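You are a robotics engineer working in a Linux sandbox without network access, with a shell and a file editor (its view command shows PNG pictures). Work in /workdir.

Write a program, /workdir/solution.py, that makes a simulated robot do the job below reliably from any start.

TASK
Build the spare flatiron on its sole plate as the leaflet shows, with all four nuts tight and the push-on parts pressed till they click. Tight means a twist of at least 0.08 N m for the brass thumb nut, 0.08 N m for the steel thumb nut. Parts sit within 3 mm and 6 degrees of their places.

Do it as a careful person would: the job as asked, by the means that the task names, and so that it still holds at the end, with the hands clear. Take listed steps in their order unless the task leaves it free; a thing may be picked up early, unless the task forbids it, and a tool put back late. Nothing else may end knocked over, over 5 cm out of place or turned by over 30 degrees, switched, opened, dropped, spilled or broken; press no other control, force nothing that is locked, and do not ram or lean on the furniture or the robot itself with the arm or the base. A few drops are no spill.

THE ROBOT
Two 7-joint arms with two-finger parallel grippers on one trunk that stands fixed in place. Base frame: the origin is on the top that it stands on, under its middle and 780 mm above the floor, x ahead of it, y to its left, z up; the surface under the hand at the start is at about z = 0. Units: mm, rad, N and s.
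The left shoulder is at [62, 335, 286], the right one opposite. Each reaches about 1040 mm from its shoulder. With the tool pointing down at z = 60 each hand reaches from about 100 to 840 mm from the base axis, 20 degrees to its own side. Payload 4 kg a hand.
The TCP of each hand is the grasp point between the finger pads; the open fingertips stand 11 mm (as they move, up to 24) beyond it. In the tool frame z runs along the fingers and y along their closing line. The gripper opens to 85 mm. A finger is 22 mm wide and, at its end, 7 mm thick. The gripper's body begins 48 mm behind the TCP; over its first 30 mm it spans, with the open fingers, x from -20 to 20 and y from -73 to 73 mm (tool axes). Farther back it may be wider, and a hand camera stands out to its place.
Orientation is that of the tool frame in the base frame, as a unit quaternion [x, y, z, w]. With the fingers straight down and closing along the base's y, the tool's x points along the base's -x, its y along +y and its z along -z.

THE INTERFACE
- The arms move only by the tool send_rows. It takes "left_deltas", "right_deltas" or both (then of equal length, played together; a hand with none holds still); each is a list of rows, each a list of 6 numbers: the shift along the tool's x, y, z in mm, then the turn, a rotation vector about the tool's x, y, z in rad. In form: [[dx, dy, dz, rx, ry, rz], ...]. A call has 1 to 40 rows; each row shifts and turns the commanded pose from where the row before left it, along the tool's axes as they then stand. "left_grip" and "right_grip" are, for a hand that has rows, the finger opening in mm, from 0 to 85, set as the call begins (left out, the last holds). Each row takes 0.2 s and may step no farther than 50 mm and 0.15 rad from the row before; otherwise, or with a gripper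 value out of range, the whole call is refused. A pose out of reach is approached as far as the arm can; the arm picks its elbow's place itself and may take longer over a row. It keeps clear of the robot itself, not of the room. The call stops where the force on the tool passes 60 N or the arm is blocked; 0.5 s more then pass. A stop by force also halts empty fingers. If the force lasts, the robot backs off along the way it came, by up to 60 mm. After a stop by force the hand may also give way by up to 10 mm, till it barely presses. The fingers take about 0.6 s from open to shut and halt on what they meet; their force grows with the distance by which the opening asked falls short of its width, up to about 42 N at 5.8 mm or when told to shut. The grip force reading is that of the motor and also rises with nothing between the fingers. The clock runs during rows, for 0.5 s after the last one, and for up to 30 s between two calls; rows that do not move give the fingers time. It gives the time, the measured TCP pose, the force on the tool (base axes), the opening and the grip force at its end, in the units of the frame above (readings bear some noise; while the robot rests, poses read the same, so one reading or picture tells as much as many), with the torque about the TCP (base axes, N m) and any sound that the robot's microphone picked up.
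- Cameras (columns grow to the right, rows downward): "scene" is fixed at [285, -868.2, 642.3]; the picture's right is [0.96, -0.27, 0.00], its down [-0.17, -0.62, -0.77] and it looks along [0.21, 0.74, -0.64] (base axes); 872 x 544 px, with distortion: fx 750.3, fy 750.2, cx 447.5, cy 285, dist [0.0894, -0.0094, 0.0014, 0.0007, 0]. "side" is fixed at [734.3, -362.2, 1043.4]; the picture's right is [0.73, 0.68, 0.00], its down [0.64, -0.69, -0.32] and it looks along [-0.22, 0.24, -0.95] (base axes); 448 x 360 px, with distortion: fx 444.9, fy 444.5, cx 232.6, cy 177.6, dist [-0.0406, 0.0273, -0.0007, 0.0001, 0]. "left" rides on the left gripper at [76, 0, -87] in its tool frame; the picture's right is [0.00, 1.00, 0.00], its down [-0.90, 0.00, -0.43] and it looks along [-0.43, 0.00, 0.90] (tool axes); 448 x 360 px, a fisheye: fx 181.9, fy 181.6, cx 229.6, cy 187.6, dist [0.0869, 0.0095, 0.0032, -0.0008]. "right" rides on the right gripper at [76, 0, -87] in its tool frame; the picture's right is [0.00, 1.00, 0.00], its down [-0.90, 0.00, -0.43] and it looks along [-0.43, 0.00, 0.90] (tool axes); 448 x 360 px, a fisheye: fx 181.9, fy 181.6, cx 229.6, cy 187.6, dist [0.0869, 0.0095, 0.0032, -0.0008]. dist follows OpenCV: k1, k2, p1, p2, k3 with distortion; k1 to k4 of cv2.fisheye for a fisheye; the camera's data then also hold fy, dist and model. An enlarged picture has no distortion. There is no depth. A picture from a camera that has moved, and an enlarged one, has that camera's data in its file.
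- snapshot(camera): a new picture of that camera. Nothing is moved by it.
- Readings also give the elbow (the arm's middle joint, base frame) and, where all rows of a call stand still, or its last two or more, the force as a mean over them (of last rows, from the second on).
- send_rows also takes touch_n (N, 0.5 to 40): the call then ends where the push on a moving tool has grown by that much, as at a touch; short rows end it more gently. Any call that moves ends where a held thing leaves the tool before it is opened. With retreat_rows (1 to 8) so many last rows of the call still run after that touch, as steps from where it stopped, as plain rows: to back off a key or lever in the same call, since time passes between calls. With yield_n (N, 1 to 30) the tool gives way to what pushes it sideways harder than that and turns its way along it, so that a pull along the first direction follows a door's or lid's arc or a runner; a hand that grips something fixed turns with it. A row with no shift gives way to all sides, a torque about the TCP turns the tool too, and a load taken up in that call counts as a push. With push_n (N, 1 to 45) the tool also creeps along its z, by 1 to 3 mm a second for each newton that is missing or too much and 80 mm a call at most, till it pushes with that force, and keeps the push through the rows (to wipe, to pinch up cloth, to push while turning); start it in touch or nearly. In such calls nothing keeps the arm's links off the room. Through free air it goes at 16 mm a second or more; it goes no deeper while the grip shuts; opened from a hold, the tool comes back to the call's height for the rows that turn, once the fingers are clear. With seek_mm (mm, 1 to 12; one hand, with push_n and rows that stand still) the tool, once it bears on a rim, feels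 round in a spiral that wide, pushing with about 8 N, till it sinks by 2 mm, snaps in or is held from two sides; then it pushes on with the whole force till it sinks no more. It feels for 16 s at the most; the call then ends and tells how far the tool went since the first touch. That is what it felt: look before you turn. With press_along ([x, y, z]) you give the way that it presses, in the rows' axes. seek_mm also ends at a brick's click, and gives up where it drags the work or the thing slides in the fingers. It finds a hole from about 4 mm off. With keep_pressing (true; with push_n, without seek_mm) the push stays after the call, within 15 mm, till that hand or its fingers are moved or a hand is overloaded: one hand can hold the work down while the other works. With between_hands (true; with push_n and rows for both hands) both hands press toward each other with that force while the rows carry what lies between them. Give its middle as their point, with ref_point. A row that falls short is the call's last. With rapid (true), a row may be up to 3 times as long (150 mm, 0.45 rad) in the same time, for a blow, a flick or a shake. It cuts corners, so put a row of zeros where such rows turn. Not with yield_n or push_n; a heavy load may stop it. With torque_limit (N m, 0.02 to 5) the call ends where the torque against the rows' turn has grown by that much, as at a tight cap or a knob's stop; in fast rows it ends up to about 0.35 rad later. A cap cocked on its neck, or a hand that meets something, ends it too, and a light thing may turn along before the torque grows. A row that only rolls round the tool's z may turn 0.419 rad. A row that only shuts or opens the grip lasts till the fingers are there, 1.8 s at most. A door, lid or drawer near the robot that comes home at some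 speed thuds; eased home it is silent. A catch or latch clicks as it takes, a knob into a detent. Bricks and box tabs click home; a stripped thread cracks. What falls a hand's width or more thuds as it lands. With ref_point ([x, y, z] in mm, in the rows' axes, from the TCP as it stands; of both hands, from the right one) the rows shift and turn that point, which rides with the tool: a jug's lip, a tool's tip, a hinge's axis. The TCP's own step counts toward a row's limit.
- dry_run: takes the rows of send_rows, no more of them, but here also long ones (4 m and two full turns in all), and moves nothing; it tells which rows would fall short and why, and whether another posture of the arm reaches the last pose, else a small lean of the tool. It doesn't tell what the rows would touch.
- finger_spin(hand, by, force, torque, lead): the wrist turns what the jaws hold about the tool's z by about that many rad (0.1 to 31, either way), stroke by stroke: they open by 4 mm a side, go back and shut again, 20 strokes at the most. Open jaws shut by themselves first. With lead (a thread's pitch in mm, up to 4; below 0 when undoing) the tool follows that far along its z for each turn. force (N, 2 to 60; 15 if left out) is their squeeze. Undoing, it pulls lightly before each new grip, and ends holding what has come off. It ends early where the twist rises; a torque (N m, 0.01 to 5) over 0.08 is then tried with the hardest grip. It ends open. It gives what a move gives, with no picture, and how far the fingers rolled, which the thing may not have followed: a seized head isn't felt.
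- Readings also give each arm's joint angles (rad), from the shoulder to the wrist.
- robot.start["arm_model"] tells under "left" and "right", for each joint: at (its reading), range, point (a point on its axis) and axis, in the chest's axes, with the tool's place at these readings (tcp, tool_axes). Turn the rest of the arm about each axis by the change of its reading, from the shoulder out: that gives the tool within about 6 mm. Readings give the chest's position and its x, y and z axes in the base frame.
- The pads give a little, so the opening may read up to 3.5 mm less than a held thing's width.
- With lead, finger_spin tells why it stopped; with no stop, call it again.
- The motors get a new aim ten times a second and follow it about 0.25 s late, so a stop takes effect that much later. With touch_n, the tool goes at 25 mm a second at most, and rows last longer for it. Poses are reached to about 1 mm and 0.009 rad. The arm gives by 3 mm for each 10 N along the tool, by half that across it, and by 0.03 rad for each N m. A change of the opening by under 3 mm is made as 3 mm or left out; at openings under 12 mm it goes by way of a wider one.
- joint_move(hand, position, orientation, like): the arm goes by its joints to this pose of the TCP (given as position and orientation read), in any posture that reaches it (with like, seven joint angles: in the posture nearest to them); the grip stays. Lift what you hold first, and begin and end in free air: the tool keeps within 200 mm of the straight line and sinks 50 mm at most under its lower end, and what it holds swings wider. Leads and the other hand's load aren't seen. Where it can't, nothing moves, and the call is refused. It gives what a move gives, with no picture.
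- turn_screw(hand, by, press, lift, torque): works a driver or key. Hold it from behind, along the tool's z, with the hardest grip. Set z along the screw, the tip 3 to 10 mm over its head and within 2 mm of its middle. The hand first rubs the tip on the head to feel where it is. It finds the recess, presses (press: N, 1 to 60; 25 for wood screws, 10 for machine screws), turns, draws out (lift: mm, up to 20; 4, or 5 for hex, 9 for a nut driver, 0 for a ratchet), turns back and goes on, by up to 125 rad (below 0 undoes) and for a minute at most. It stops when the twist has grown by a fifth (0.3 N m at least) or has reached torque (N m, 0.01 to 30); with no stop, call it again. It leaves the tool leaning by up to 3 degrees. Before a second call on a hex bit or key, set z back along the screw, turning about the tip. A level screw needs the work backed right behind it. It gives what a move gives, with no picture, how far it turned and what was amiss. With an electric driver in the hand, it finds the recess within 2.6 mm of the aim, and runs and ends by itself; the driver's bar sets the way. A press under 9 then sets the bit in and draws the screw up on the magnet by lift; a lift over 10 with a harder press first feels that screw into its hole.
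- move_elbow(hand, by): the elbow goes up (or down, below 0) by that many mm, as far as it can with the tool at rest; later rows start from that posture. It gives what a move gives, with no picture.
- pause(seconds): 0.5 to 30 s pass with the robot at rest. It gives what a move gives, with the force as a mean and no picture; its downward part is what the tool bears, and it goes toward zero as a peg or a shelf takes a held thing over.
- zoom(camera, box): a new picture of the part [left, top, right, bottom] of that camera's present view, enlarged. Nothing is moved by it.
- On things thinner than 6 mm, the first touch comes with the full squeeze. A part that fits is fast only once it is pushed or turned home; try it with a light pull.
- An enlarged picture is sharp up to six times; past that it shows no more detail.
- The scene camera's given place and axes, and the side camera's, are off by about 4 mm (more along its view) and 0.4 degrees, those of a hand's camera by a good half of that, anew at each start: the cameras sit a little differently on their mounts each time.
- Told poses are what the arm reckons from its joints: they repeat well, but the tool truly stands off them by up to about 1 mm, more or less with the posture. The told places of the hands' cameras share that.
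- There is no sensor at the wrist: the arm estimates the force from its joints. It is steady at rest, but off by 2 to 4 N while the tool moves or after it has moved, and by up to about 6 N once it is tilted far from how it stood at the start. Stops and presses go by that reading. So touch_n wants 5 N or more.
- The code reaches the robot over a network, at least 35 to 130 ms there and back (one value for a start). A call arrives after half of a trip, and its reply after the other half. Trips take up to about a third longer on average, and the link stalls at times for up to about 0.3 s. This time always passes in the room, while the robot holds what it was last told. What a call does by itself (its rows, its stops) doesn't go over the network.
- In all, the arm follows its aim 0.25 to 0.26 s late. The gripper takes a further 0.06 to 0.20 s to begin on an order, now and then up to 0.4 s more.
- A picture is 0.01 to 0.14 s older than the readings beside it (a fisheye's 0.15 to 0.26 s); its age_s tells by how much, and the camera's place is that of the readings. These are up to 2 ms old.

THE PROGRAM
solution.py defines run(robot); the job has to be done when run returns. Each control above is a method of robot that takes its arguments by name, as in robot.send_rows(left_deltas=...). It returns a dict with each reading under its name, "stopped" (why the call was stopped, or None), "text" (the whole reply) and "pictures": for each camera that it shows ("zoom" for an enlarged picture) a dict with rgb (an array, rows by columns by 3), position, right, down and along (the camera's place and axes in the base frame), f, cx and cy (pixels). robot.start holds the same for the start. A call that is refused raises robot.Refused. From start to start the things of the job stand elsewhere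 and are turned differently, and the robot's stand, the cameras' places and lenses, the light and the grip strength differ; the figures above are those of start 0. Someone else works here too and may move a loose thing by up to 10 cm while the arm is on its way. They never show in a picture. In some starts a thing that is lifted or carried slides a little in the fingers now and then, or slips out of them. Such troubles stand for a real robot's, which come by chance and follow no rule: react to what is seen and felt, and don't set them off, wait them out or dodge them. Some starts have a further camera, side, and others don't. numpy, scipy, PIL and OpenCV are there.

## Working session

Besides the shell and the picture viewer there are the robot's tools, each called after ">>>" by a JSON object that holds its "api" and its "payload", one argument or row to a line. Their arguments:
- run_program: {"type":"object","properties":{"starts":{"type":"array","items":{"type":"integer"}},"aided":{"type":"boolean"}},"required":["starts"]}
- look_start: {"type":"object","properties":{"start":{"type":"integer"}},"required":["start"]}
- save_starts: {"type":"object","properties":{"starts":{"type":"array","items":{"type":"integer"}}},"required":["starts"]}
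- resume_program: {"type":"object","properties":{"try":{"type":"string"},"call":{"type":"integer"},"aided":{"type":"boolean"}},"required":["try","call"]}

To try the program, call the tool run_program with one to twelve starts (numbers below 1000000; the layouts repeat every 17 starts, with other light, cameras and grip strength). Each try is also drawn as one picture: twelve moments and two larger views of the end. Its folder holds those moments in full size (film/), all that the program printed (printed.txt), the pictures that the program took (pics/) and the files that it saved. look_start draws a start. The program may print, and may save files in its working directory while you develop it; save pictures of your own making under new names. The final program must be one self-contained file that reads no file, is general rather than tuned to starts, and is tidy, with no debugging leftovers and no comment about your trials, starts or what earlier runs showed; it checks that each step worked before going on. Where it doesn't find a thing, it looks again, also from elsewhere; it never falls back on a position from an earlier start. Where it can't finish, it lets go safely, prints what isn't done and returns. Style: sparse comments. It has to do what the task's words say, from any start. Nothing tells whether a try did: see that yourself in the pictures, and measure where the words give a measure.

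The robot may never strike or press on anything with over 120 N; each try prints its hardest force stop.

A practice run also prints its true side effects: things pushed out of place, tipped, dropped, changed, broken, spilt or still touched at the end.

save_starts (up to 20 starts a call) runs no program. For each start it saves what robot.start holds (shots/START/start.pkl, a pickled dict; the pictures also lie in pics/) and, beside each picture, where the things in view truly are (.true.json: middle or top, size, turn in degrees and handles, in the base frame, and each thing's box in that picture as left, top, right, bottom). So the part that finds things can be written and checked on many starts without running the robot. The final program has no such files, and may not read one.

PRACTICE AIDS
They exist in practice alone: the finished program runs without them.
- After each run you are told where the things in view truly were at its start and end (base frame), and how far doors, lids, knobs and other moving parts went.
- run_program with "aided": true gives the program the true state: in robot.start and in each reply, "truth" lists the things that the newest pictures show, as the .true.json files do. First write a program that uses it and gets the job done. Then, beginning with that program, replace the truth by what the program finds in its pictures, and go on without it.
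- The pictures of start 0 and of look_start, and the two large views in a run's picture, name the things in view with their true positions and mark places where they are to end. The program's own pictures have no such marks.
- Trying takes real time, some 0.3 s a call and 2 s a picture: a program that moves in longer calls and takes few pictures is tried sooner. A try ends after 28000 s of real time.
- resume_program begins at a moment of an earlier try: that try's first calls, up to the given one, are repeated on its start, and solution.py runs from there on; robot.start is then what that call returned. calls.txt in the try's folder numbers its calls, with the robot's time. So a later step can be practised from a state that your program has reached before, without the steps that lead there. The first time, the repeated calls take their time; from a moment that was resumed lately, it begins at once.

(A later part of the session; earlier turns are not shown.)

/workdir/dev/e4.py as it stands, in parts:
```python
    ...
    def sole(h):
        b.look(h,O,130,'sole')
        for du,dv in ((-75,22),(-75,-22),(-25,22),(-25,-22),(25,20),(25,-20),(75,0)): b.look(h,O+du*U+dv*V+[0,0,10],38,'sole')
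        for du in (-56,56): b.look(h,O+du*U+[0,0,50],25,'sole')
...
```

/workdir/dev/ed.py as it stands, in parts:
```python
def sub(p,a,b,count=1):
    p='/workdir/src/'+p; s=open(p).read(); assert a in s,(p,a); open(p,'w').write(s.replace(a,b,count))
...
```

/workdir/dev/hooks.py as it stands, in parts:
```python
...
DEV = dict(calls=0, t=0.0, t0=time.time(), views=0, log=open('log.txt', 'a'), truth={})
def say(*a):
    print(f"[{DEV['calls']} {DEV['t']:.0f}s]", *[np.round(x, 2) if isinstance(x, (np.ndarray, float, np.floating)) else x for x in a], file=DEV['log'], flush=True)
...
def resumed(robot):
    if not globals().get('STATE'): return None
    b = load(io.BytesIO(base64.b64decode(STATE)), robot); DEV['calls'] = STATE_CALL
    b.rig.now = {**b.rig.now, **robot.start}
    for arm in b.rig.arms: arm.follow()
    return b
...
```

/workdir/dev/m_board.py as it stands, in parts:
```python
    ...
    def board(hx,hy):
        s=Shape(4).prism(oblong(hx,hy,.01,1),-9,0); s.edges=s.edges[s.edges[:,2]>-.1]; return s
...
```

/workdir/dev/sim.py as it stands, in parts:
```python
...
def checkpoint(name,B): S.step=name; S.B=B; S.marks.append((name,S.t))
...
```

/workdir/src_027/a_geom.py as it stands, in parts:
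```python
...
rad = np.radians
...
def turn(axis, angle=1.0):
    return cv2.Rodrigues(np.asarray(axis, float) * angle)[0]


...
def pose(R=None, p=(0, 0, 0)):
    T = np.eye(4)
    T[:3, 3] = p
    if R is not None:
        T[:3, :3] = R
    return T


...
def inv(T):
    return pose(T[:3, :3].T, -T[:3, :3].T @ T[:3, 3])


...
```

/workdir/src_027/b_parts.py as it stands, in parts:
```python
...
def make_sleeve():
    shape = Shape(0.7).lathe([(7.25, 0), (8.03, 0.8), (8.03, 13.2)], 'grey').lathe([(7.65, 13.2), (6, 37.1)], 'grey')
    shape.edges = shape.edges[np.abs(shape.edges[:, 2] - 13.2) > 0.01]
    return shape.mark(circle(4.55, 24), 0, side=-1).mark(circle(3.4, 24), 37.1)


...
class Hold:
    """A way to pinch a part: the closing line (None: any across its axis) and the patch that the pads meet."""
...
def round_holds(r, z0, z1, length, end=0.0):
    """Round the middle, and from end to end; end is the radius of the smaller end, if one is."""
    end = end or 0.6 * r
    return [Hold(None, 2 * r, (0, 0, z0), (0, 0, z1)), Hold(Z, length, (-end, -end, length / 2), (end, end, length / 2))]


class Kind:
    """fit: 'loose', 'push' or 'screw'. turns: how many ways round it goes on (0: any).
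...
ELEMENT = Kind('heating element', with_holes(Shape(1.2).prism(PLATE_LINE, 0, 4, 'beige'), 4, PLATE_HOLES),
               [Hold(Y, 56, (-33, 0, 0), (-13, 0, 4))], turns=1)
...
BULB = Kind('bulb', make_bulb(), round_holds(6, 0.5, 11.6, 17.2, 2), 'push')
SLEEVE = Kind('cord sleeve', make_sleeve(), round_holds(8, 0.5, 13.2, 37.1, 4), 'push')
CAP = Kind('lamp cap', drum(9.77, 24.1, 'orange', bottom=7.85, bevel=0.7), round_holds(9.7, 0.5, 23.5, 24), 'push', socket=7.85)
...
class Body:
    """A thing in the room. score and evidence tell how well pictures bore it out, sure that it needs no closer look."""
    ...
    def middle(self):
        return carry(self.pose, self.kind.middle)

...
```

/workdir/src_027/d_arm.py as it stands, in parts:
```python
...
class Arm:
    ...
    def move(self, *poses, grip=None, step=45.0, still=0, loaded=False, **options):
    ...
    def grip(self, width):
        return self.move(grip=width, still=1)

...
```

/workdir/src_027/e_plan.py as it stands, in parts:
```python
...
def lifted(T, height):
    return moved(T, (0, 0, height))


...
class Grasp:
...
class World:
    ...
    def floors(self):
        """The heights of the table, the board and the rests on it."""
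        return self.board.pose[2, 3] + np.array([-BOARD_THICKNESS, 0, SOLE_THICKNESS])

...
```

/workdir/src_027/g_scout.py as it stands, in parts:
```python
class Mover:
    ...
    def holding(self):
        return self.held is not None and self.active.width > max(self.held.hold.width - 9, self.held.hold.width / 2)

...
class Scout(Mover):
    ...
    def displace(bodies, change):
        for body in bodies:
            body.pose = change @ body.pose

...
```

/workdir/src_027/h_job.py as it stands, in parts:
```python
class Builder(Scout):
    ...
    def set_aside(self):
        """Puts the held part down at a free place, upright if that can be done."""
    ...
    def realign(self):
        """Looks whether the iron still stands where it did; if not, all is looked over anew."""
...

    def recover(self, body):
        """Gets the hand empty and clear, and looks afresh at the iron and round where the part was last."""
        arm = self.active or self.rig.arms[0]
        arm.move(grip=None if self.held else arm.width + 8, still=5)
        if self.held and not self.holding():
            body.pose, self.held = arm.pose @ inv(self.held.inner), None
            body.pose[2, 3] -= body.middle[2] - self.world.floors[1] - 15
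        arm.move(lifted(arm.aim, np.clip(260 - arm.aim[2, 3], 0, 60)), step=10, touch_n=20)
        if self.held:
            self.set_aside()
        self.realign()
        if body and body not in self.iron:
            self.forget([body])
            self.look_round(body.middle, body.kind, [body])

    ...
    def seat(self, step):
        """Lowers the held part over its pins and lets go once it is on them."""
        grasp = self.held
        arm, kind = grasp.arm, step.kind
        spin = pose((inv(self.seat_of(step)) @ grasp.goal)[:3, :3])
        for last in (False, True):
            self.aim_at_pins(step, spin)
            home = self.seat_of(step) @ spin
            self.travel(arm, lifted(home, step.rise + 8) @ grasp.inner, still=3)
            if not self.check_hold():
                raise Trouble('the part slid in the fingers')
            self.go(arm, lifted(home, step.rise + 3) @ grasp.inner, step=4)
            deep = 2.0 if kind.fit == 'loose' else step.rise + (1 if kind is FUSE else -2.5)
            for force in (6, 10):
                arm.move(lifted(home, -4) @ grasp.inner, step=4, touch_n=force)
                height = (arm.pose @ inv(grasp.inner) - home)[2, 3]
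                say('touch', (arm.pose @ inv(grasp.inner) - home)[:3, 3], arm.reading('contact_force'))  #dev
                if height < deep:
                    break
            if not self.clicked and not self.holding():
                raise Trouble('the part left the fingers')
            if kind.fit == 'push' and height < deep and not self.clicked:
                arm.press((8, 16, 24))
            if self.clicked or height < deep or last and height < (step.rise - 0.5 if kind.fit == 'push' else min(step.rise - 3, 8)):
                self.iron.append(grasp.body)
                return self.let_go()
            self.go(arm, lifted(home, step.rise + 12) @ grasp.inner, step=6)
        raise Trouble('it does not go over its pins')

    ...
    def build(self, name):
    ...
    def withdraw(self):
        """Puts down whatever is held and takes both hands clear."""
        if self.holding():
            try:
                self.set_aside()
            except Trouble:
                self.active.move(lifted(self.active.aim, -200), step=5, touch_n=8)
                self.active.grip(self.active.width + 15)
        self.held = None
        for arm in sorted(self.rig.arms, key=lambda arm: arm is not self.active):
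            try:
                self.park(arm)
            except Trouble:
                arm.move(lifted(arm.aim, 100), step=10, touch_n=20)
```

View /workdir/pics/s.png

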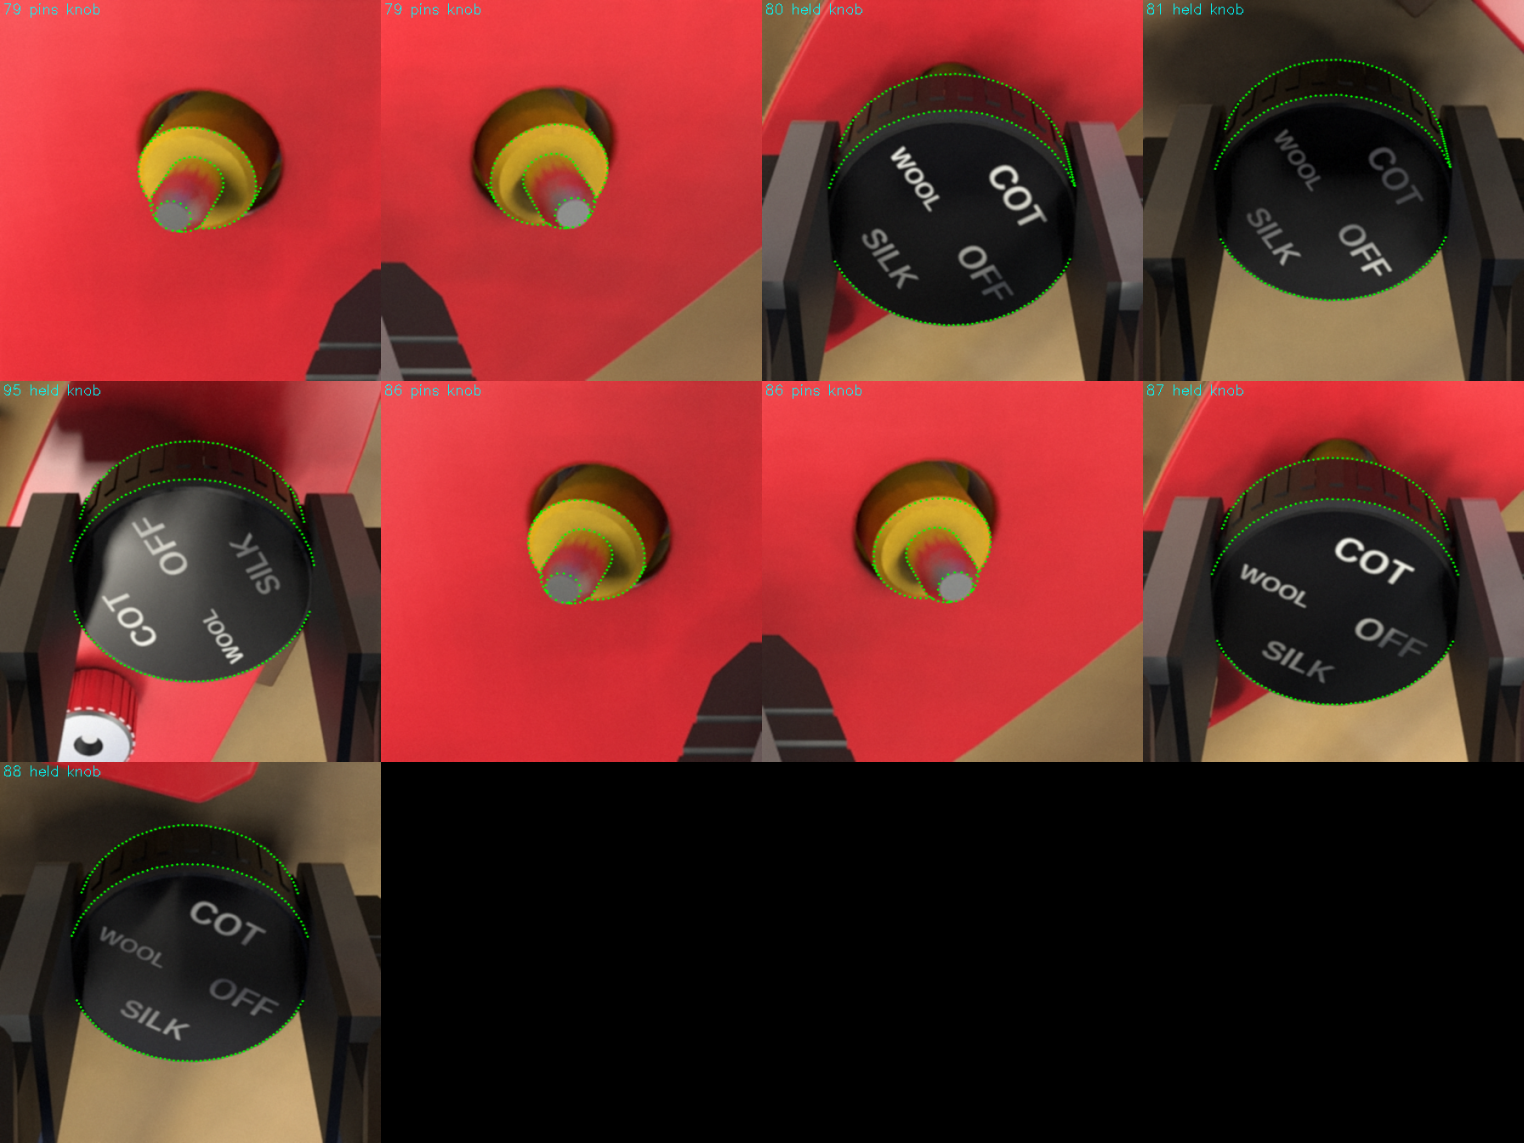

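```bash
cd /workdir; cat dev/hooks.py; cat dev/x5.py; cat dev/simall.sh; sed -n 73,271p src/e_plan.py
```

```text
import pickle, time, json, glob, io, base64, traceback
np.set_printoptions(suppress=True, linewidth=220, precision=2)
DEV = dict(calls=0, t=0.0, t0=time.time(), views=0, log=open('log.txt', 'a'), truth={})
def say(*a):
    print(f"[{DEV['calls']} {DEV['t']:.0f}s]", *[np.round(x, 2) if isinstance(x, (np.ndarray, float, np.floating)) else x for x in a], file=DEV['log'], flush=True)
class Late(BaseException): pass
def trace(name, args, reply):
    if DEV['t'] > DEV.get('limit', 5000) or time.time() - DEV['t0'] > DEV.get('limit', 5000) * 2.6:
        DEV['limit'] = 1e9; raise Late()
    DEV['calls'] += 1
    DEV['t'] = reply.get('time_s', DEV['t'])
    if reply.get('truth'): DEV['seen'] = [t for t in DEV.get('seen', []) if all(t['name'] != u['name'] or 'nut' in t['name'] and np.linalg.norm(np.subtract(t['centre'], u['centre'])) > 8 for u in reply['truth'])] + reply['truth']
    for t in reply.get('truth') or []: DEV['truth'].setdefault(t['name'], []).append((DEV['calls'], t['centre'], t['yaw'], t['tilt']))
    short = {k: (f'{len(v)} rows' if 'deltas' in k else v) for k, v in args.items()}
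    known = ('left_', 'right_', 'chest', 'time_s', 'text', 'pictures', 'truth', 'stopped')
    extra = {k: v for k, v in reply.items() if not k.startswith(known) and 'joints allow' not in k and 'of its own' not in k}
    side = args.get('hand') or args.get('camera') or ('left' if 'left_deltas' in args else 'right')
    with open('trace.txt', 'a') as f:
        print(DEV['calls'], f"{DEV['t']:.1f} real {time.time() - DEV['t0']:.0f} cpu {time.process_time():.0f}", name, short, '->', reply.get('stopped'),
              *[reply.get(f'{side}_{k}') for k in ('position', 'contact_force', 'width', 'joint angles', 'elbow')], extra, file=f)
    if name in ('finger_spin',) or 'push_n' in args or reply.get('stopped') and 'as much as was' not in reply['stopped'] or 'sound' in reply['text'] or any(w in reply['text'] for w in ('click', 'leant', 'out of reach', 'heard', 'thud')):
        say('   reply', name, short, '|', (reply.get('stopped') or '')[:90], '|', ' ; '.join(l for l in reply['text'].split('\n') if not l.startswith(known) and 'joints allow' not in l))
class Keep(pickle.Pickler):
    def persistent_id(self, o):
        return self.table.get(id(o))
def dev_table(robot):
    g, t = globals(), {'robot': robot}
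    for n, o in list(g.items()):
        if isinstance(o, type) and o.__module__ == Kind.__module__: t[n] = o
        if isinstance(o, Kind):
            t[n] = o; t[n + '.shape'] = o.shape
            for i, h in enumerate(o.holds): t[f'{n}.{i}'] = h
    return t
def dump(o, robot=None):
    b = io.BytesIO(); p = Keep(b); p.table = {id(v): k for k, v in dev_table(robot).items() if v is not None}; p.dump(o)
    return b.getvalue()
def load(f, robot=None):
    t = dev_table(robot); u = pickle.Unpickler(f); u.persistent_load = lambda k: t[k]
    return u.load()
def show(tag, views, bodies, screens=(), hints=()):
    names = {id(o): n for n, o in globals().items() if isinstance(o, Kind)}
    shapes = {id(o.shape): n for n, o in globals().items() if isinstance(o, Kind)}
    def scr(L): return [(shapes.get(id(s), 'fingers'), T, m) for s, T, m in L]
    rec = dict(tag=tag, call=DEV['calls'], truth=DEV.get('seen'), hints=[(names[id(b.kind)], b.pose) for b in hints], bodies=[(names[id(b.kind)], T) for b, T in bodies if id(b.kind) in names], screens=scr(screens), views=[
        dict(png=cv2.imencode('.png', v.rgb)[1], f=v.f, fy=v.fy, cx=v.cx, cy=v.cy, dist=v.dist, model='fisheye' if v.fisheye else '', camera=v.camera, tool=getattr(v, 'tool', None), subject=getattr(v, 'subject', None), gains=getattr(v, 'gains', None),
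             width=getattr(v, 'width', 85), side=getattr(v, 'side', ''), screens=scr(v.screens)) for v in views])
    with open('views.pkl', 'ab') as f: pickle.dump(rec, f)
    say(f"   views #{DEV['views']} {tag}"); DEV['views'] += 1
def checkpoint(tag, builder):
    now, builder.rig.now = builder.rig.now, {k: v for k, v in builder.rig.now.items() if k != 'pictures'}
    open(f"state_{DEV['calls']:04d}_{tag.replace(' ', '_')}.pkl", 'wb').write(dump(builder, builder.rig.robot))
    builder.rig.now = now
    say('=====', tag, f"real {time.time() - DEV['t0']:.0f} cpu {time.process_time():.0f}")
def resumed(robot):
    if not globals().get('STATE'): return None
    b = load(io.BytesIO(base64.b64decode(STATE)), robot); DEV['calls'] = STATE_CALL
    b.rig.now = {**b.rig.now, **robot.start}
    for arm in b.rig.arms: arm.follow()
    return b
def report(tag, found, leads, views, screens, hints=()):
    line = ''
    for b in found:
        ts = [t for t in DEV.get('seen', []) if true_kind(t) is b.kind]
        t = min(ts, key=lambda t: np.linalg.norm(t['centre'] - b.middle)) if ts else None
        d = np.linalg.norm(t['centre'] - b.middle) if t else 0
        line += f" {b.kind.name.replace(' ', '_')}:{b.score * 100:.0f}/t{np.degrees(b.tilt):.0f}" + (f"!FAR{d:.0f}" if d > 3 else f"!T{t['tilt']}" if t and min(abs(np.degrees(b.tilt) - t['tilt']), abs(180 - np.degrees(b.tilt) - t['tilt'])) > 8 else '')
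    say(tag, len(views), line, '| leads', *[f"{b.kind.name.split()[-1 if 'nut' not in b.kind.name else 0]}:{b.score * 100:.0f}" for b in leads if len(views) < 3 or b.kind not in [f.kind for f in found]], f'cpu {time.process_time():.0f}')
    search.options = []
    show(tag, views, [(b, b.pose) for b in found], screens, hints)
def nut_truth(B, arm, body, last):
    if last and DEV.get('seen'):
        arm.look(body.middle, 20)
        t = min(DEV['seen'], key=lambda t: np.linalg.norm(t['centre'] - body.middle))
        say('  nut truth', t['centre'][2], t['yaw'])
def run(robot):
    B = resumed(robot)
    if B is None:
        DEV['seen'] = robot.start.get('truth') or []
        B = Builder(Rig(robot)); B.prepare()
    try:
        for name in list(LEAFLET):
            if name in B.built: continue
            checkpoint(name, B)
            B.build(name)
        checkpoint('end', B)
        show('end', B.stereo(carry(B.sole.pose, (0, 0, 90)), 110, 170), [])
    except (Exception, Late) as e:
        say('FAILED', name, traceback.format_exc()); print('FAILED', name, repr(e)[:80])
    DEV['limit'] = 1e9
    B.withdraw()
    print(len(B.built), 'built', B.silent)
export OMP_NUM_THREADS=1 OPENBLAS_NUM_THREADS=1; cd /workdir
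timeout 1500 python3 dev/sim.py $(for i in 0 1 2 3 4 5 6 7; do echo $i$1; done) > /tmp/s1.txt 2>&1 & timeout 1500 python3 dev/sim.py $(for i in 8 9 10 11 12 13 14 15 16; do echo $i$1; done) > /tmp/s2.txt 2>&1; wait
cat /tmp/s1.txt /tmp/s2.txt | grep -v "is built\|^  File\|^    [~a-z]*[~^.]\|^$" | sed -E "s/\{'dry[^}]*\}//; s/picks.*//" | cut -c1-330
class World:
    """The board, all that is known to stand on or round it, and the ways between."""

    def __init__(self, arms, T):
        self.arms, self.board, self.bodies, self.shunned = arms, Body(BOARD, T), [], []
        hx, hy = BOARD_HALF + [5, 10]
        behind = Shape(500).loft([ring(oblong(260, 150, 1, 1) + [0, hy + 175], -9),
                                  ring(oblong(260, 90, 1, 1) + [0, hy + 235], 310)])
        behind.prism(oblong(150, hy + 200, 1, 1) + [hx + 220, 200], -9, 110)
        behind.prism(oblong(200, 150, 1, 1) + [hx - 50, hy + 220], -9, 110)
        self.behind = Body(Kind('surroundings', behind, []), T)
        post = Kind('arm base', Shape(500).lathe([(58, 0), (58, 340)], n=12), [])
        self.posts = [Body(post, shift(*arm.shoulder[:2], 0)) for arm in arms]

    @property
    def floors(self):
        """The heights of the table, the board and the rests on it."""
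        return self.board.pose[2, 3] + np.array([-BOARD_THICKNESS, 0, SOLE_THICKNESS])

    def floor(self, points, margin=1.2):
        local = carry(inv(self.board.pose), points)
        top = self.board.pose[2, 3]
        return np.where((np.abs(local[..., :2]) < BOARD_HALF + margin).all(-1), top, top - BOARD_THICKNESS)

    def clearance(self, poses, balls, skip=(), cap=8.0, bodies=None):
        """For each pose, how far the balls that ride with it stay from everything."""
        points = carry_all(poses, balls[:, :3]) if balls.ndim == 2 else balls[..., :3]
        radii = np.broadcast_to(balls[..., 3], points.shape[:2])
        gaps = np.full(radii.shape, float(cap))
        for body in [self.board, self.behind, *self.posts, *self.bodies] if bodies is None else bodies:
            if body in skip:
                continue
            if body is self.board:
                gaps = np.minimum(gaps, points[..., 2] - radii - body.pose[2, 3] + BOARD_THICKNESS)
            corners = carry(body.pose, body.shape.corners)
            near = points[..., 2] - radii < corners[:, 2].max() + cap
            for k in (0, 1):
                near &= (points[..., k] + radii > corners[:, k].min() - cap) & (points[..., k] - radii < corners[:, k].max() + cap)
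            if near.any():
                gaps[near] = np.minimum(gaps[near], body.shape.distance(carry(inv(body.pose), points[near])) - radii[near])
        return gaps.min(1)

    def postures(self, arm, poses):
        """The best joint angles for each pose, and their merit (below 0: none will do)."""
        q, room, elbow, wrist = arm.solve(poses)
        merit = np.minimum(room, 0.55) + 0.45 - 0.22 * np.abs(np.tile(SWIVELS, 2)) - 0.12 * (q[..., 5] < 0)
        merit -= np.maximum(0, 0.3 - np.abs(q[..., 5]))
        good = room > 0.09
        links = [wrist[good] + t * (elbow - wrist)[good] for t in (0.2, 0.45, 0.7, 1)] + [(elbow[good] + arm.shoulder) / 2]
        balls = np.concatenate([np.stack(links, 1), np.full((good.sum(), 5, 1), 65.0)], -1)
        good[good] = (self.clearance(None, balls, bodies=[self.behind]) > 0) & (balls[..., 2].min(1) > 170)
        merit = np.where(good, np.maximum(merit, 0.01), -1)
        i, k = np.arange(len(poses)), merit.argmax(1)
        return q[i, k], merit[i, k], elbow[i, k]

    def shunning(self, arm, poses, reach):
        """For each pose, the penalty for being like ones that were tried before."""
        penalty = np.zeros(len(poses))
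        for other, T, weight in self.shunned:
            alike = (np.linalg.norm((poses - T)[:, :3, 3], axis=1) < reach) & (np.sum(poses[:, :3, :3] * T[:3, :3], (1, 2)) > 2.75)
            penalty += weight * alike * (other is arm)
        return penalty

    def perch(self, arm, T):
        """T, shifted level toward or from the shoulder as far as it takes to be well within reach."""
        inward = unit((arm.shoulder - T[:3, 3]) * [1, 1, 0])
        poses = np.array([moved(T, d * inward) for d in (0, 40, -40, 80, -80, 120, -120, 170, -170, 220)])
        return poses[np.minimum(self.postures(arm, poses)[1], 0.6).argmax()]

    def detours(self, path, load):
        """The path bowed to one side, if a load then passes less over other parts and along the table's edge."""
        def exposure(bow):
            points = (path + bow * bulge)[:, :3, 3]
            gaps = [b.shape.distance(carry(inv(b.pose), points * [1, 1, 0] + b.middle * Z)) for b in others]
            gaps.append(carry(inv(self.board.pose), points)[:, 1] + BOARD_HALF[1])
            near = np.clip(1 - np.array(gaps) / (load[0].kind.radius + 25), 0, 1).mean(1)
            return near @ [*(0.3 if b.kind.large else 1 for b in others), 1] + abs(bow) / 2

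        across = np.cross(Z, (path[-1] - path[0])[:3, 3])
        if not load or np.linalg.norm(across) < 120:
            return []
        others = [b for b in self.bodies if b not in load and b.kind is not JIG]
        bulge = np.sin(np.linspace(0, np.pi, len(path)))[:, None, None] * (shift(*across) - np.eye(4))
        bow = min(np.linspace(-0.3, 0.3, 7).round(1), key=exposure)
        return [path + bow * bulge] if bow else []

    def route(self, arm, goal, balls, skip, step):
        """Paths from the hand to the goal, as low as is safe, the likelier first."""
        def smooth(path):
            q, room = (v[:, :3] if now[5] > 0 else v[:, 3:] for v in arm.solve(path, SWIVELS[3:6])[:2])
            rolls = np.r_[now[6], q[:, 1, 6]]
            return np.abs(np.diff(rolls)).max() < 1.2 and room.max(1).min() > 0.05

        now = arm.reading('joint angles')
        short, long = (between(arm.aim, goal, long_way, step) for long_way in (0, 1))
        paths = [long, short] if smooth(long) and not smooth(short) else [short]
        for path in [*filter(smooth, self.detours(paths[0], skip)), *paths]:
            raises, lows = np.r_[0:100:10, 100:260:25], (carry_all(path, balls[:, :3])[..., 2] - balls[:, 3]).min(1)
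            tight = np.stack([(lows + h < self.floors[1] + 26) | (self.clearance(shift(0, 0, h) @ path, balls, skip, 15) < 14)
                              for h in raises], 1)
            need = np.where(tight, np.r_[raises[1:], raises[-1]], 0).max(1)
            need = np.maximum(need, np.maximum(np.r_[need[1:], 0], np.r_[0, need[:-1]]))
            over = [lifted(T, h) for T, h in zip(path, arch(need))][::2]
            yield over[:1] * (3 if need[0] else 0) + over[1:] + ([over[-1], over[-1], goal] if need[-1] else [])

    def grasps(self, body, wanted, shallow):
        """Ways to pinch the body. For the way the hand points, wanted(hold, way) gives the way that will be up
        when it is let go (both in the part's axes), or None; shallow weighs against fingertips below the part then."""
        R, found = body.pose[:3, :3], []
        for hold in body.kind.holds:
            if hold.line is None:
                level = unit(np.cross(Z, R[:, 2]) if abs(R[2, 2]) < 0.999 else np.cross(R[:, 2], X))
                lines = [turn(R[:, 2], a) @ level for a in HEADINGS]
            else:
                lines = [R @ hold.line, -R @ hold.line]
            for line in lines:
                if abs(line[2]) > 0.55:
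                    continue
                down = unit(line * line[2] - Z)
                ways = [turn(line, a) @ down for a in PITCHES]
                if abs(line @ R[:, 2]) < 0.01 and body.tilt < 0.7:
                    ways = [-R[:, 2]] + [w for w in ways if angle(w, -R[:, 2]) > 0.05]
                for way in ways:
                    up = wanted(hold, way @ R)
                    if up is not None:
                        found += self.pad_places(body, hold, np.c_[np.cross(line, way), line, way], up, shallow)
        return found

    def pad_places(self, body, hold, R, up, shallow):
        """For a hand turned to R, the best depth at each offset along the pads' width."""
        middle = carry(body.pose, hold.middle)
        x, _, z = ((carry(body.pose, hold.patch) - middle) @ R).T
        s, e = np.meshgrid(np.arange(-12, 12.1, 2), np.arange(-2, 14.1, 0.5), indexing='ij')
        inside = (np.abs(x - s[..., None]) < PAD_HALF - 0.4) & (z < e[..., None] - 0.2)
        n = np.maximum(inside.sum(-1), 1)
        mx, mz = inside @ x / n, inside @ z / n
        cover = np.sqrt(12 * np.maximum(inside @ (x * x + z * z) / n - mx * mx - mz * mz, 0))
        bite = np.minimum(e - mz, PAD_HALF - np.abs(mx - s))
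        ends = [(a, side * (hold.width / 2 + b), 0) for a in (-PAD_HALF, 0, PAD_HALF) for side in (1, -1)
                for b in (0, SLACK / 2, SLACK / 2 + PAD_THICK)]
        ends += [(a, side * (hold.width / 2 + SLACK / 2 + 13.7), -5.8) for a in (-7.7, 7.7) for side in (1, -1)]
        ends = middle + (np.stack([s, 0 * s, e], -1)[..., None, :] + ends) @ R.T
        sink = (body.shape.corners @ up).min() - (carry(inv(body.pose), ends) @ up).min(-1)
        good = (ends[..., 2] - self.floor(ends) > GAP).all(-1) & (cover > 3.5) & (bite > 1.1)
        merit = np.minimum(cover, 16) / 4 + np.minimum(bite, 5) / 1.5 - np.abs(s) / 15 - e / 50
        merit = np.where(good, merit - shallow * np.maximum(sink + GAP, 0), -99)
        return [Grasp(body, hold, pose(R, middle + R @ [s[i, j], 0, e[i, j] - tip(hold.width)]), merit[i, j])
                for i, j in enumerate(merit.argmax(1)) if merit[i, j] > 0]

    def rate(self, arm, poses, grasp, skip=(), lift=0.0):
        """The merit of standing at each pose with the fingers parted (-99: not possible)."""
        merit = self.postures(arm, poses)[1]
        good = merit > 0
        above = np.array([lifted(T, lift) if lift else backed(T, 45) for T in poses[good]]).reshape(-1, 4, 4)
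        merit[good] = np.minimum(merit[good], self.postures(arm, above)[1])
        good = merit > 0
        poses, width, free = poses[good], grasp.hold.width, np.zeros(len(poses))
        balls = gripper_balls(grasp.opening, width)
        gaps = [self.clearance(poses, gripper_balls(width, width), [self.board, grasp.body], 5),
                self.clearance(poses, balls[balls[:, 3] > 5], bodies=[self.board]) - 2]
        for back in (0, 4, 10, 20, 35):
            gaps.append(self.clearance(backed(poses, back), balls, [self.board, *skip], 5))
            gaps.append(np.where(self.clearance(backed(poses, back), balls, bodies=[self.board]) > 0.5, 5, 0))
        free[good] = np.min(gaps, 0)
        return np.where(good & (free > 0.6), 4 * merit + 2 * np.sqrt(np.maximum(free, 0)), -99)

    def best_goal(self, arm, grasp, goals, lift):
        """The merit of the best pose among goals(grasp), and that pose."""
        places, bonus = goals(grasp)
        poses = places @ grasp.inner
        merits = self.rate(arm, poses, grasp, [grasp.body], lift) + bonus - self.shunning(arm, poses, 25)
        return merits.max(), places[merits.argmax()]

    def choose(self, grasps, goals, active, lift):
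        """The best of the grasps, with an arm and a goal; goals(grasp) gives poses of the part and their bonus."""
        options = []
        for arm in self.arms:
            for hold in dict.fromkeys(g.hold for g in grasps):
                same = [g for g in grasps if g.hold is hold]
                poses = np.array([g.pose for g in same])
                for g, T, merit in zip(same, poses, self.rate(arm, poses, same[0]) - self.shunning(arm, poses, 25)):
                    if merit > -50:
                        ease = (arm is active) * (1.2 - 0.35 * apart(arm.aim, T)[1]) - 1.2 * angle(T[:3, 2], -Z)
                        ease += 2.5 * (arm is self.arms[0])
                        options.append((g.merit + merit + ease, arm, g))
        best, seen = (-50, None), {}
        for merit, arm, g in sorted(options, key=lambda o: -o[0]):
            if merit + 8.5 < best[0] or len(seen) > 200:
                break
            key = arm.side, ((g.spin @ g.inner).round(2) + 0.0).tobytes()
            if key not in seen:
                worth, goal = self.best_goal(arm, g, goals, lift)
                seen[key] = worth, goal @ inv(g.spin)
            if merit + seen[key][0] > best[0]:
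                best = merit + seen[key][0], (g, arm, seen[key][1] @ g.spin)
        if best[1] is None:
            return None
        g, g.arm, g.goal = best[1]
        return g
```

```bash
cd /workdir; export OMP_NUM_THREADS=1 OPENBLAS_NUM_THREADS=1; cat > /tmp/e1.py <<'EOF'
exec(open('/workdir/dev/ed.py').read())
sub('h_job.py', '''    def recover(self, body):
        """Gets the hand empty and clear, and looks afresh at the iron and round where the part was last."""
        arm = self.active or self.rig.arms[0]
        arm.move(grip=None if self.held else arm.width + 8, still=5)
        if self.held and not self.holding():
            body.pose, self.held = arm.pose @ inv(self.held.inner), None
            body.pose[2, 3] -= body.middle[2] - self.world.floors[1] - 15
        arm.move(lifted(arm.aim, np.clip(260 - arm.aim[2, 3], 0, 60)), step=10, touch_n=20)
        if self.held:
            self.set_aside()
        self.realign()
''', '''    def free_hand(self):
        """Gets the hand empty and clear. Fingers that have lost their part may have shut on another, so they open first."""
        arm = self.active or self.rig.arms[0]
        if self.held:
            arm.move(still=5)
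            if not self.holding():
                body = self.held.body
                body.pose, self.held = arm.pose @ inv(self.held.inner), None
                body.pose[2, 3] -= body.middle[2] - self.world.floors[1] - 15
        if not self.held:
            arm.move(grip=arm.width + 8, still=5)
        arm.move(lifted(arm.aim, np.clip(260 - arm.aim[2, 3], 0, 60)), step=10, touch_n=20)
        if self.held:
            self.set_aside()

    def recover(self, body):
        """Frees the hand, and looks afresh at the iron and round where the part was last."""
        self.free_hand()
        self.realign()
''')
sub('h_job.py', '''        if self.holding():
            try:
                self.set_aside()
            except Trouble:
                self.active.move(lifted(self.active.aim, -200), step=5, touch_n=8)
                self.active.grip(self.active.width + 15)
        self.held = None
''', '''        try:
            self.free_hand()
        except Trouble:
            if self.holding():
                self.active.move(lifted(self.active.aim, -200), step=5, touch_n=8)
            self.held = None
            self.free_hand()
''')
sub('h_job.py', '''                if height < deep:
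                    break
            if not self.clicked and not self.holding():
''', '''                if height < deep or not self.holding():
                    break
            if not self.clicked and not self.holding():
''')
sub('b_parts.py', "SLEEVE = Kind('cord sleeve', make_sleeve(), round_holds(8, 0.5, 13.2, 37.1, 4), 'push')", "SLEEVE = Kind('cord sleeve', make_sleeve(), [Hold(None, 16, (0, 0, 0.5), (0, 0, 13.2))], 'push')")
EOF
python3 /tmp/e1.py
cat > dev/x8.py <<'EOF'
def run(robot):
    B = resumed(robot)
    arm = B.active = B.rig.arms[1]
    T = pose(turn(Z, rad(45.03)), (501.94, -49.51, 8.46))
    B.displace([B.world.board, B.jig, B.world.behind, B.sole], T @ inv(B.world.board.pose))
    B.gains, B.surveys = np.array([0.92, 0.9, 0.94]) / 255, 1
    body = Body(ELEMENT, lifted(B.sole.pose, 6)); B.world.bodies += [body]
    B.held = Grasp(body, ELEMENT.holds[0], arm.pose, 0); B.held.arm = arm
    try:
        B.recover(body)
        for name in ('element', 'plate'):
            checkpoint(name, B)
            B.build(name)
    except (Exception, Late) as e:
        say('FAILED', traceback.format_exc()); print('FAILED', repr(e)[:80])
    DEV['limit'] = 1e9
    B.withdraw()
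    print(len(B.built), 'built', B.silent)
EOF
python3 dev/build.py x8 runs/027_start65/state_0018_element.pkl 136
grep -n "holds\[" src/*.py | cut -c1-160
```

```text
2577 lines
src/h_job.py:40:            return Z if fits and hold is kind.holds[0] else None
src/h_job.py:456:        width, seat = step.kind.holds[0].width, self.seat_of(step)
```

>>> {"api": "resume_program", "payload": {
  "try": "027_start65",
  "call": 136
}}

```text
start 65: the program ran to its end; ended at 1144 s after 525 calls; force stops 0; side effects: none; picture: runs/028_start65/film.png
truly, at the start (base frame, mm): beige heating element middle [244.0, -152.0, 18.0], turned 45.0 degrees; black pressure plate middle [304.0, -212.0, 20.0], turned 45.0 degrees; white ceramic spacer middle [225.0, -289.0, 13.0], turned -121.0 degrees; blue thermostat middle [267.0, -318.0, 18.0], turned 133.0 degrees; brown terminal block middle [494.0, -132.0, 19.0], turned -48.0 degrees; shiny iron cover middle [618.0, 200.0, 29.0], turned 45.0 degrees; red iron deck middle [677.0, 125.0, 21.0], turned 45.0 degrees; brass thumb nut middle [302.0, -383.0, 7.0], turned 132.0 degrees; brass thumb nut middle [535.0, -270.0, 5.0], turned 108.0 degrees; yellow spindle middle [367.0, -118.0, 15.0], turned -168.0 degrees; green thermal fuse middle [583.0, -220.0, 7.0], turned -22.0 degrees; steel thumb nut middle [444.0, -317.0, 15.0], turned 39.0 degrees; steel thumb nut middle [760.0, -39.0, 6.0], turned 111.0 degrees; black temperature knob middle [421.0, -199.0, 15.0], turned 2.0 degrees; red iron handle middle [742.0, 71.0, 47.0], turned 45.0 degrees; small pilot bulb middle [555.0, -99.0, 15.0], turned 4.0 degrees
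truly, at the end (base frame, mm): beige heating element middle [479.0, -26.0, 18.0], turned 45.0 degrees; black pressure plate middle [305.0, -212.0, 20.0], turned 45.0 degrees; white ceramic spacer middle [225.0, -289.0, 13.0], turned -121.0 degrees; blue thermostat middle [268.0, -318.0, 18.0], turned 133.0 degrees; brown terminal block middle [494.0, -132.0, 19.0], turned -48.0 degrees; shiny iron cover middle [618.0, 200.0, 29.0], turned 45.0 degrees; red iron deck middle [677.0, 125.0, 21.0], turned 45.0 degrees; brass thumb nut middle [302.0, -383.0, 7.0], turned 132.0 degrees; brass thumb nut middle [535.0, -270.0, 5.0], turned 108.0 degrees; yellow spindle middle [367.0, -119.0, 15.0], turned -168.0 degrees; green thermal fuse middle [583.0, -220.0, 7.0], turned -22.0 degrees; steel thumb nut middle [444.0, -317.0, 15.0], turned 39.0 degrees; steel thumb nut middle [760.0, -39.0, 6.0], turned 111.0 degrees; black temperature knob middle [422.0, -200.0, 15.0], turned 2.0 degrees; red iron handle middle [743.0, 70.0, 47.0], turned 45.0 degrees; small pilot bulb middle [556.0, -99.0, 15.0], turned 4.0 degrees
FAILED Hopeless('no heating element is to be seen')
0 built []
```

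```bash
cd /workdir; export OMP_NUM_THREADS=1 OPENBLAS_NUM_THREADS=1; cut -c1-330 runs/028_start65/log.txt | head -60; head -8 runs/028_start65/trace.txt | cut -c1-300
```

```text
[151 256s] realign sole plate [0.82, 0.72] 0.97 0.01
[151 256s]    views #0 realign
[160 268s] review 2  terminal_block:76/t0 | leads sleeve:50 bulb:55 steel:49 brass:47 cpu 28
[160 268s]    views #1 review
[160 268s] ===== element real 292 cpu 28
[169 302s] review 2  | leads bulb:55 brass:48 cpu 49
[169 302s]    views #2 review
[178 332s] review 2  bulb:60/t90 | leads brass:50 spindle:48 steel:50 steel:49 cpu 71
[178 332s]    views #3 review
[304 479s] survey [502.26 -49.83   8.31] 44.96 0.84 0.6 [1.19 1.21 1.3 ]
[304 479s] review 30  deck:84/t0 pressure_plate:81/t0 handle:78/t0 cover:72/t0 knob:78/t0 brass_nut:80/t0 spacer:78/t180 thermostat:73/t0 terminal_block:73/t0 lamp_cap:75/t90 cord_sleeve:71/t95 steel_nut:70/t0 steel_nut:68/t0 spindle:66/t90 fuse:65/t0 brass_nut:66/t90 bulb:59/t90 | leads cpu 192
[304 479s]    views #4 review
[315 524s] review 2  | leads cpu 195
[315 524s]    views #5 review
[323 535s] REFUSED right [ 218.4 -188.3  203.4] [ 0.65  0.34  0.02  1.98 -0.07  1.36 -2.17] [  53.08 -144.62  199.6 ] [ 1.27  0.35 -0.72  2.09  0.27  1.36  2.55] it found no way there; nothing moved
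[323 535s] REFUSED right [ 218.4 -188.3  203.4] [ 0.65  0.34  0.02  1.98 -0.07  1.36 -2.17] [  53.08 -144.62  199.6 ] {} it found no way there; nothing moved
[325 548s] REFUSED right [  86.3 -153.6  252.8] [ 1.42 -0.26  0.    2.26  0.    1.14  1.73] [  53.08 -144.62  199.6 ] [ 1.27  0.35 -0.72  2.09  0.27  1.36  2.55] it found no way there; nothing moved
[325 548s] REFUSED right [  86.3 -153.6  252.8] [ 1.42 -0.26  0.    2.26  0.    1.14  1.73] [  53.08 -144.62  199.6 ] {} it found no way there; nothing moved
[329 555s]    reply move_elbow {'hand': 'right', 'by': 49.54066925162772} |  | right hand out of reach, approached as far as the arm can: row 1
[484 817s] survey [502.37 -49.8    8.22] 45.04 0.75 0.56 [1.07 1.07 1.13]
[484 817s] review 36  deck:83/t0 pressure_plate:79/t0 handle:76/t0 cover:68/t0 knob:77/t0 thermostat:73/t0 terminal_block:74/t0 lamp_cap:76/t90 brass_nut:76/t0 spacer:72/t0 steel_nut:70/t0 steel_nut:68/t0 spindle:69/t90 cord_sleeve:68/t95 brass_nut:64/t180 fuse:69/t0 brass_nut:67/t90 bulb:61/t90 | leads cpu 311
[484 817s]    views #6 review
[650 1104s] survey [502.34 -49.86   8.41] 45.01 0.78 0.55 [1.08 1.07 1.13]
[650 1104s] review 36  deck:81/t0 pressure_plate:77/t0 handle:76/t0 cover:72/t0 knob:77/t180 terminal_block:74/t0 lamp_cap:76/t90 brass_nut:77/t0 thermostat:73/t0 spacer:72/t180 brass_nut:68/t180 steel_nut:69/t0 cord_sleeve:70/t95 fuse:69/t0 spindle:68/t90 steel_nut:67/t0 brass_nut:64/t90 bulb:59/t90 | leads cpu 428
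[650 1104s]    views #7 review
[650 1104s] FAILED Traceback (most recent call last):
  File "solution.py", line 2569, in run
    B.build(name)
    ~~~~~~~^^^^^^
  File "solution.py", line 2414, in build
    body = self.find(step.kind, self.seat_of(step)[:3, 3], near)
  File "solution.py", line 1881, in find
    raise Hopeless(f'no {kind.name} is to be seen')
<run_path>.Hopeless: no heating element is to be seen

137 238.1 real 229 cpu 1 send_rows {'left_deltas': '5 rows'} -> None [461.7, -41.1, 42.2] [-0.8, 2.3, 7.0] 42.3 [0.716, 0.848, -0.047, 1.468, 0.045, 0.824, 1.578] [301.1, 127.0, 563.9] {}
138 240.2 real 233 cpu 1 send_rows {'left_deltas': '5 rows', 'left_grip': 50.3} -> None [461.7, -41.1, 42.1] [-0.1, 0.2, -0.4] 50.8 [0.716, 0.848, -0.047, 1.468, 0.045, 0.824, 1.578] [301.1, 127.0, 563.9] {}
139 243.2 real 236 cpu 1 send_rows {'left_deltas': '6 rows', 'touch_n': 20} -> None [460.8, -40.7, 98.1] [0.2, -0.3, -0.7] 50.8 [0.709, 0.761, -0.061, 1.433, 0.049, 0.946, 1.574] [284.0, 145.0, 591.0] {}
140 243.2 real 237 cpu 1 dry_run {'left_deltas': '2 rows'} -> None None None None None None {'every row is in reach': ''}
141 244.3 real 238 cpu 1 send_rows {'left_deltas': '2 rows', 'left_grip': 85.0} -> None [461.3, -41.4, 155.7] [-0.4, -0.3, 0.0] 85.0 [0.702, 0.695, -0.073, 1.356, 0.051, 1.096, 1.573] [269.1, 160.0, 609.0] {}
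142 248.4 real 242 cpu 1 joint_move {'hand': 'left', 'position': [401.17409452656426, -1.9089429147841734, 257.8157239548971], 'orientation': [-0.696306813274037, 0.6963068132740371, -0.12311304475219216, 0.12311304475219213], 'like': [0.9543244137926092, 0.3012387898000833, 0.0, 1.7285633413468489,
143 248.4 real 242 cpu 1 dry_run {'left_deltas': '1 rows'} -> None None None None None None {'every row is in reach': ''}
144 249.8 real 244 cpu 1 send_rows {'left_deltas': '4 rows', 'left_grip': 85.0} -> None [401.1, -2.1, 258.0] [-1.0, -1.2, 0.1] 85.0 [0.951, 0.302, 0.002, 1.724, 0.351, 0.939, 0.438] [137.0, 231.1, 687.1] {}
```

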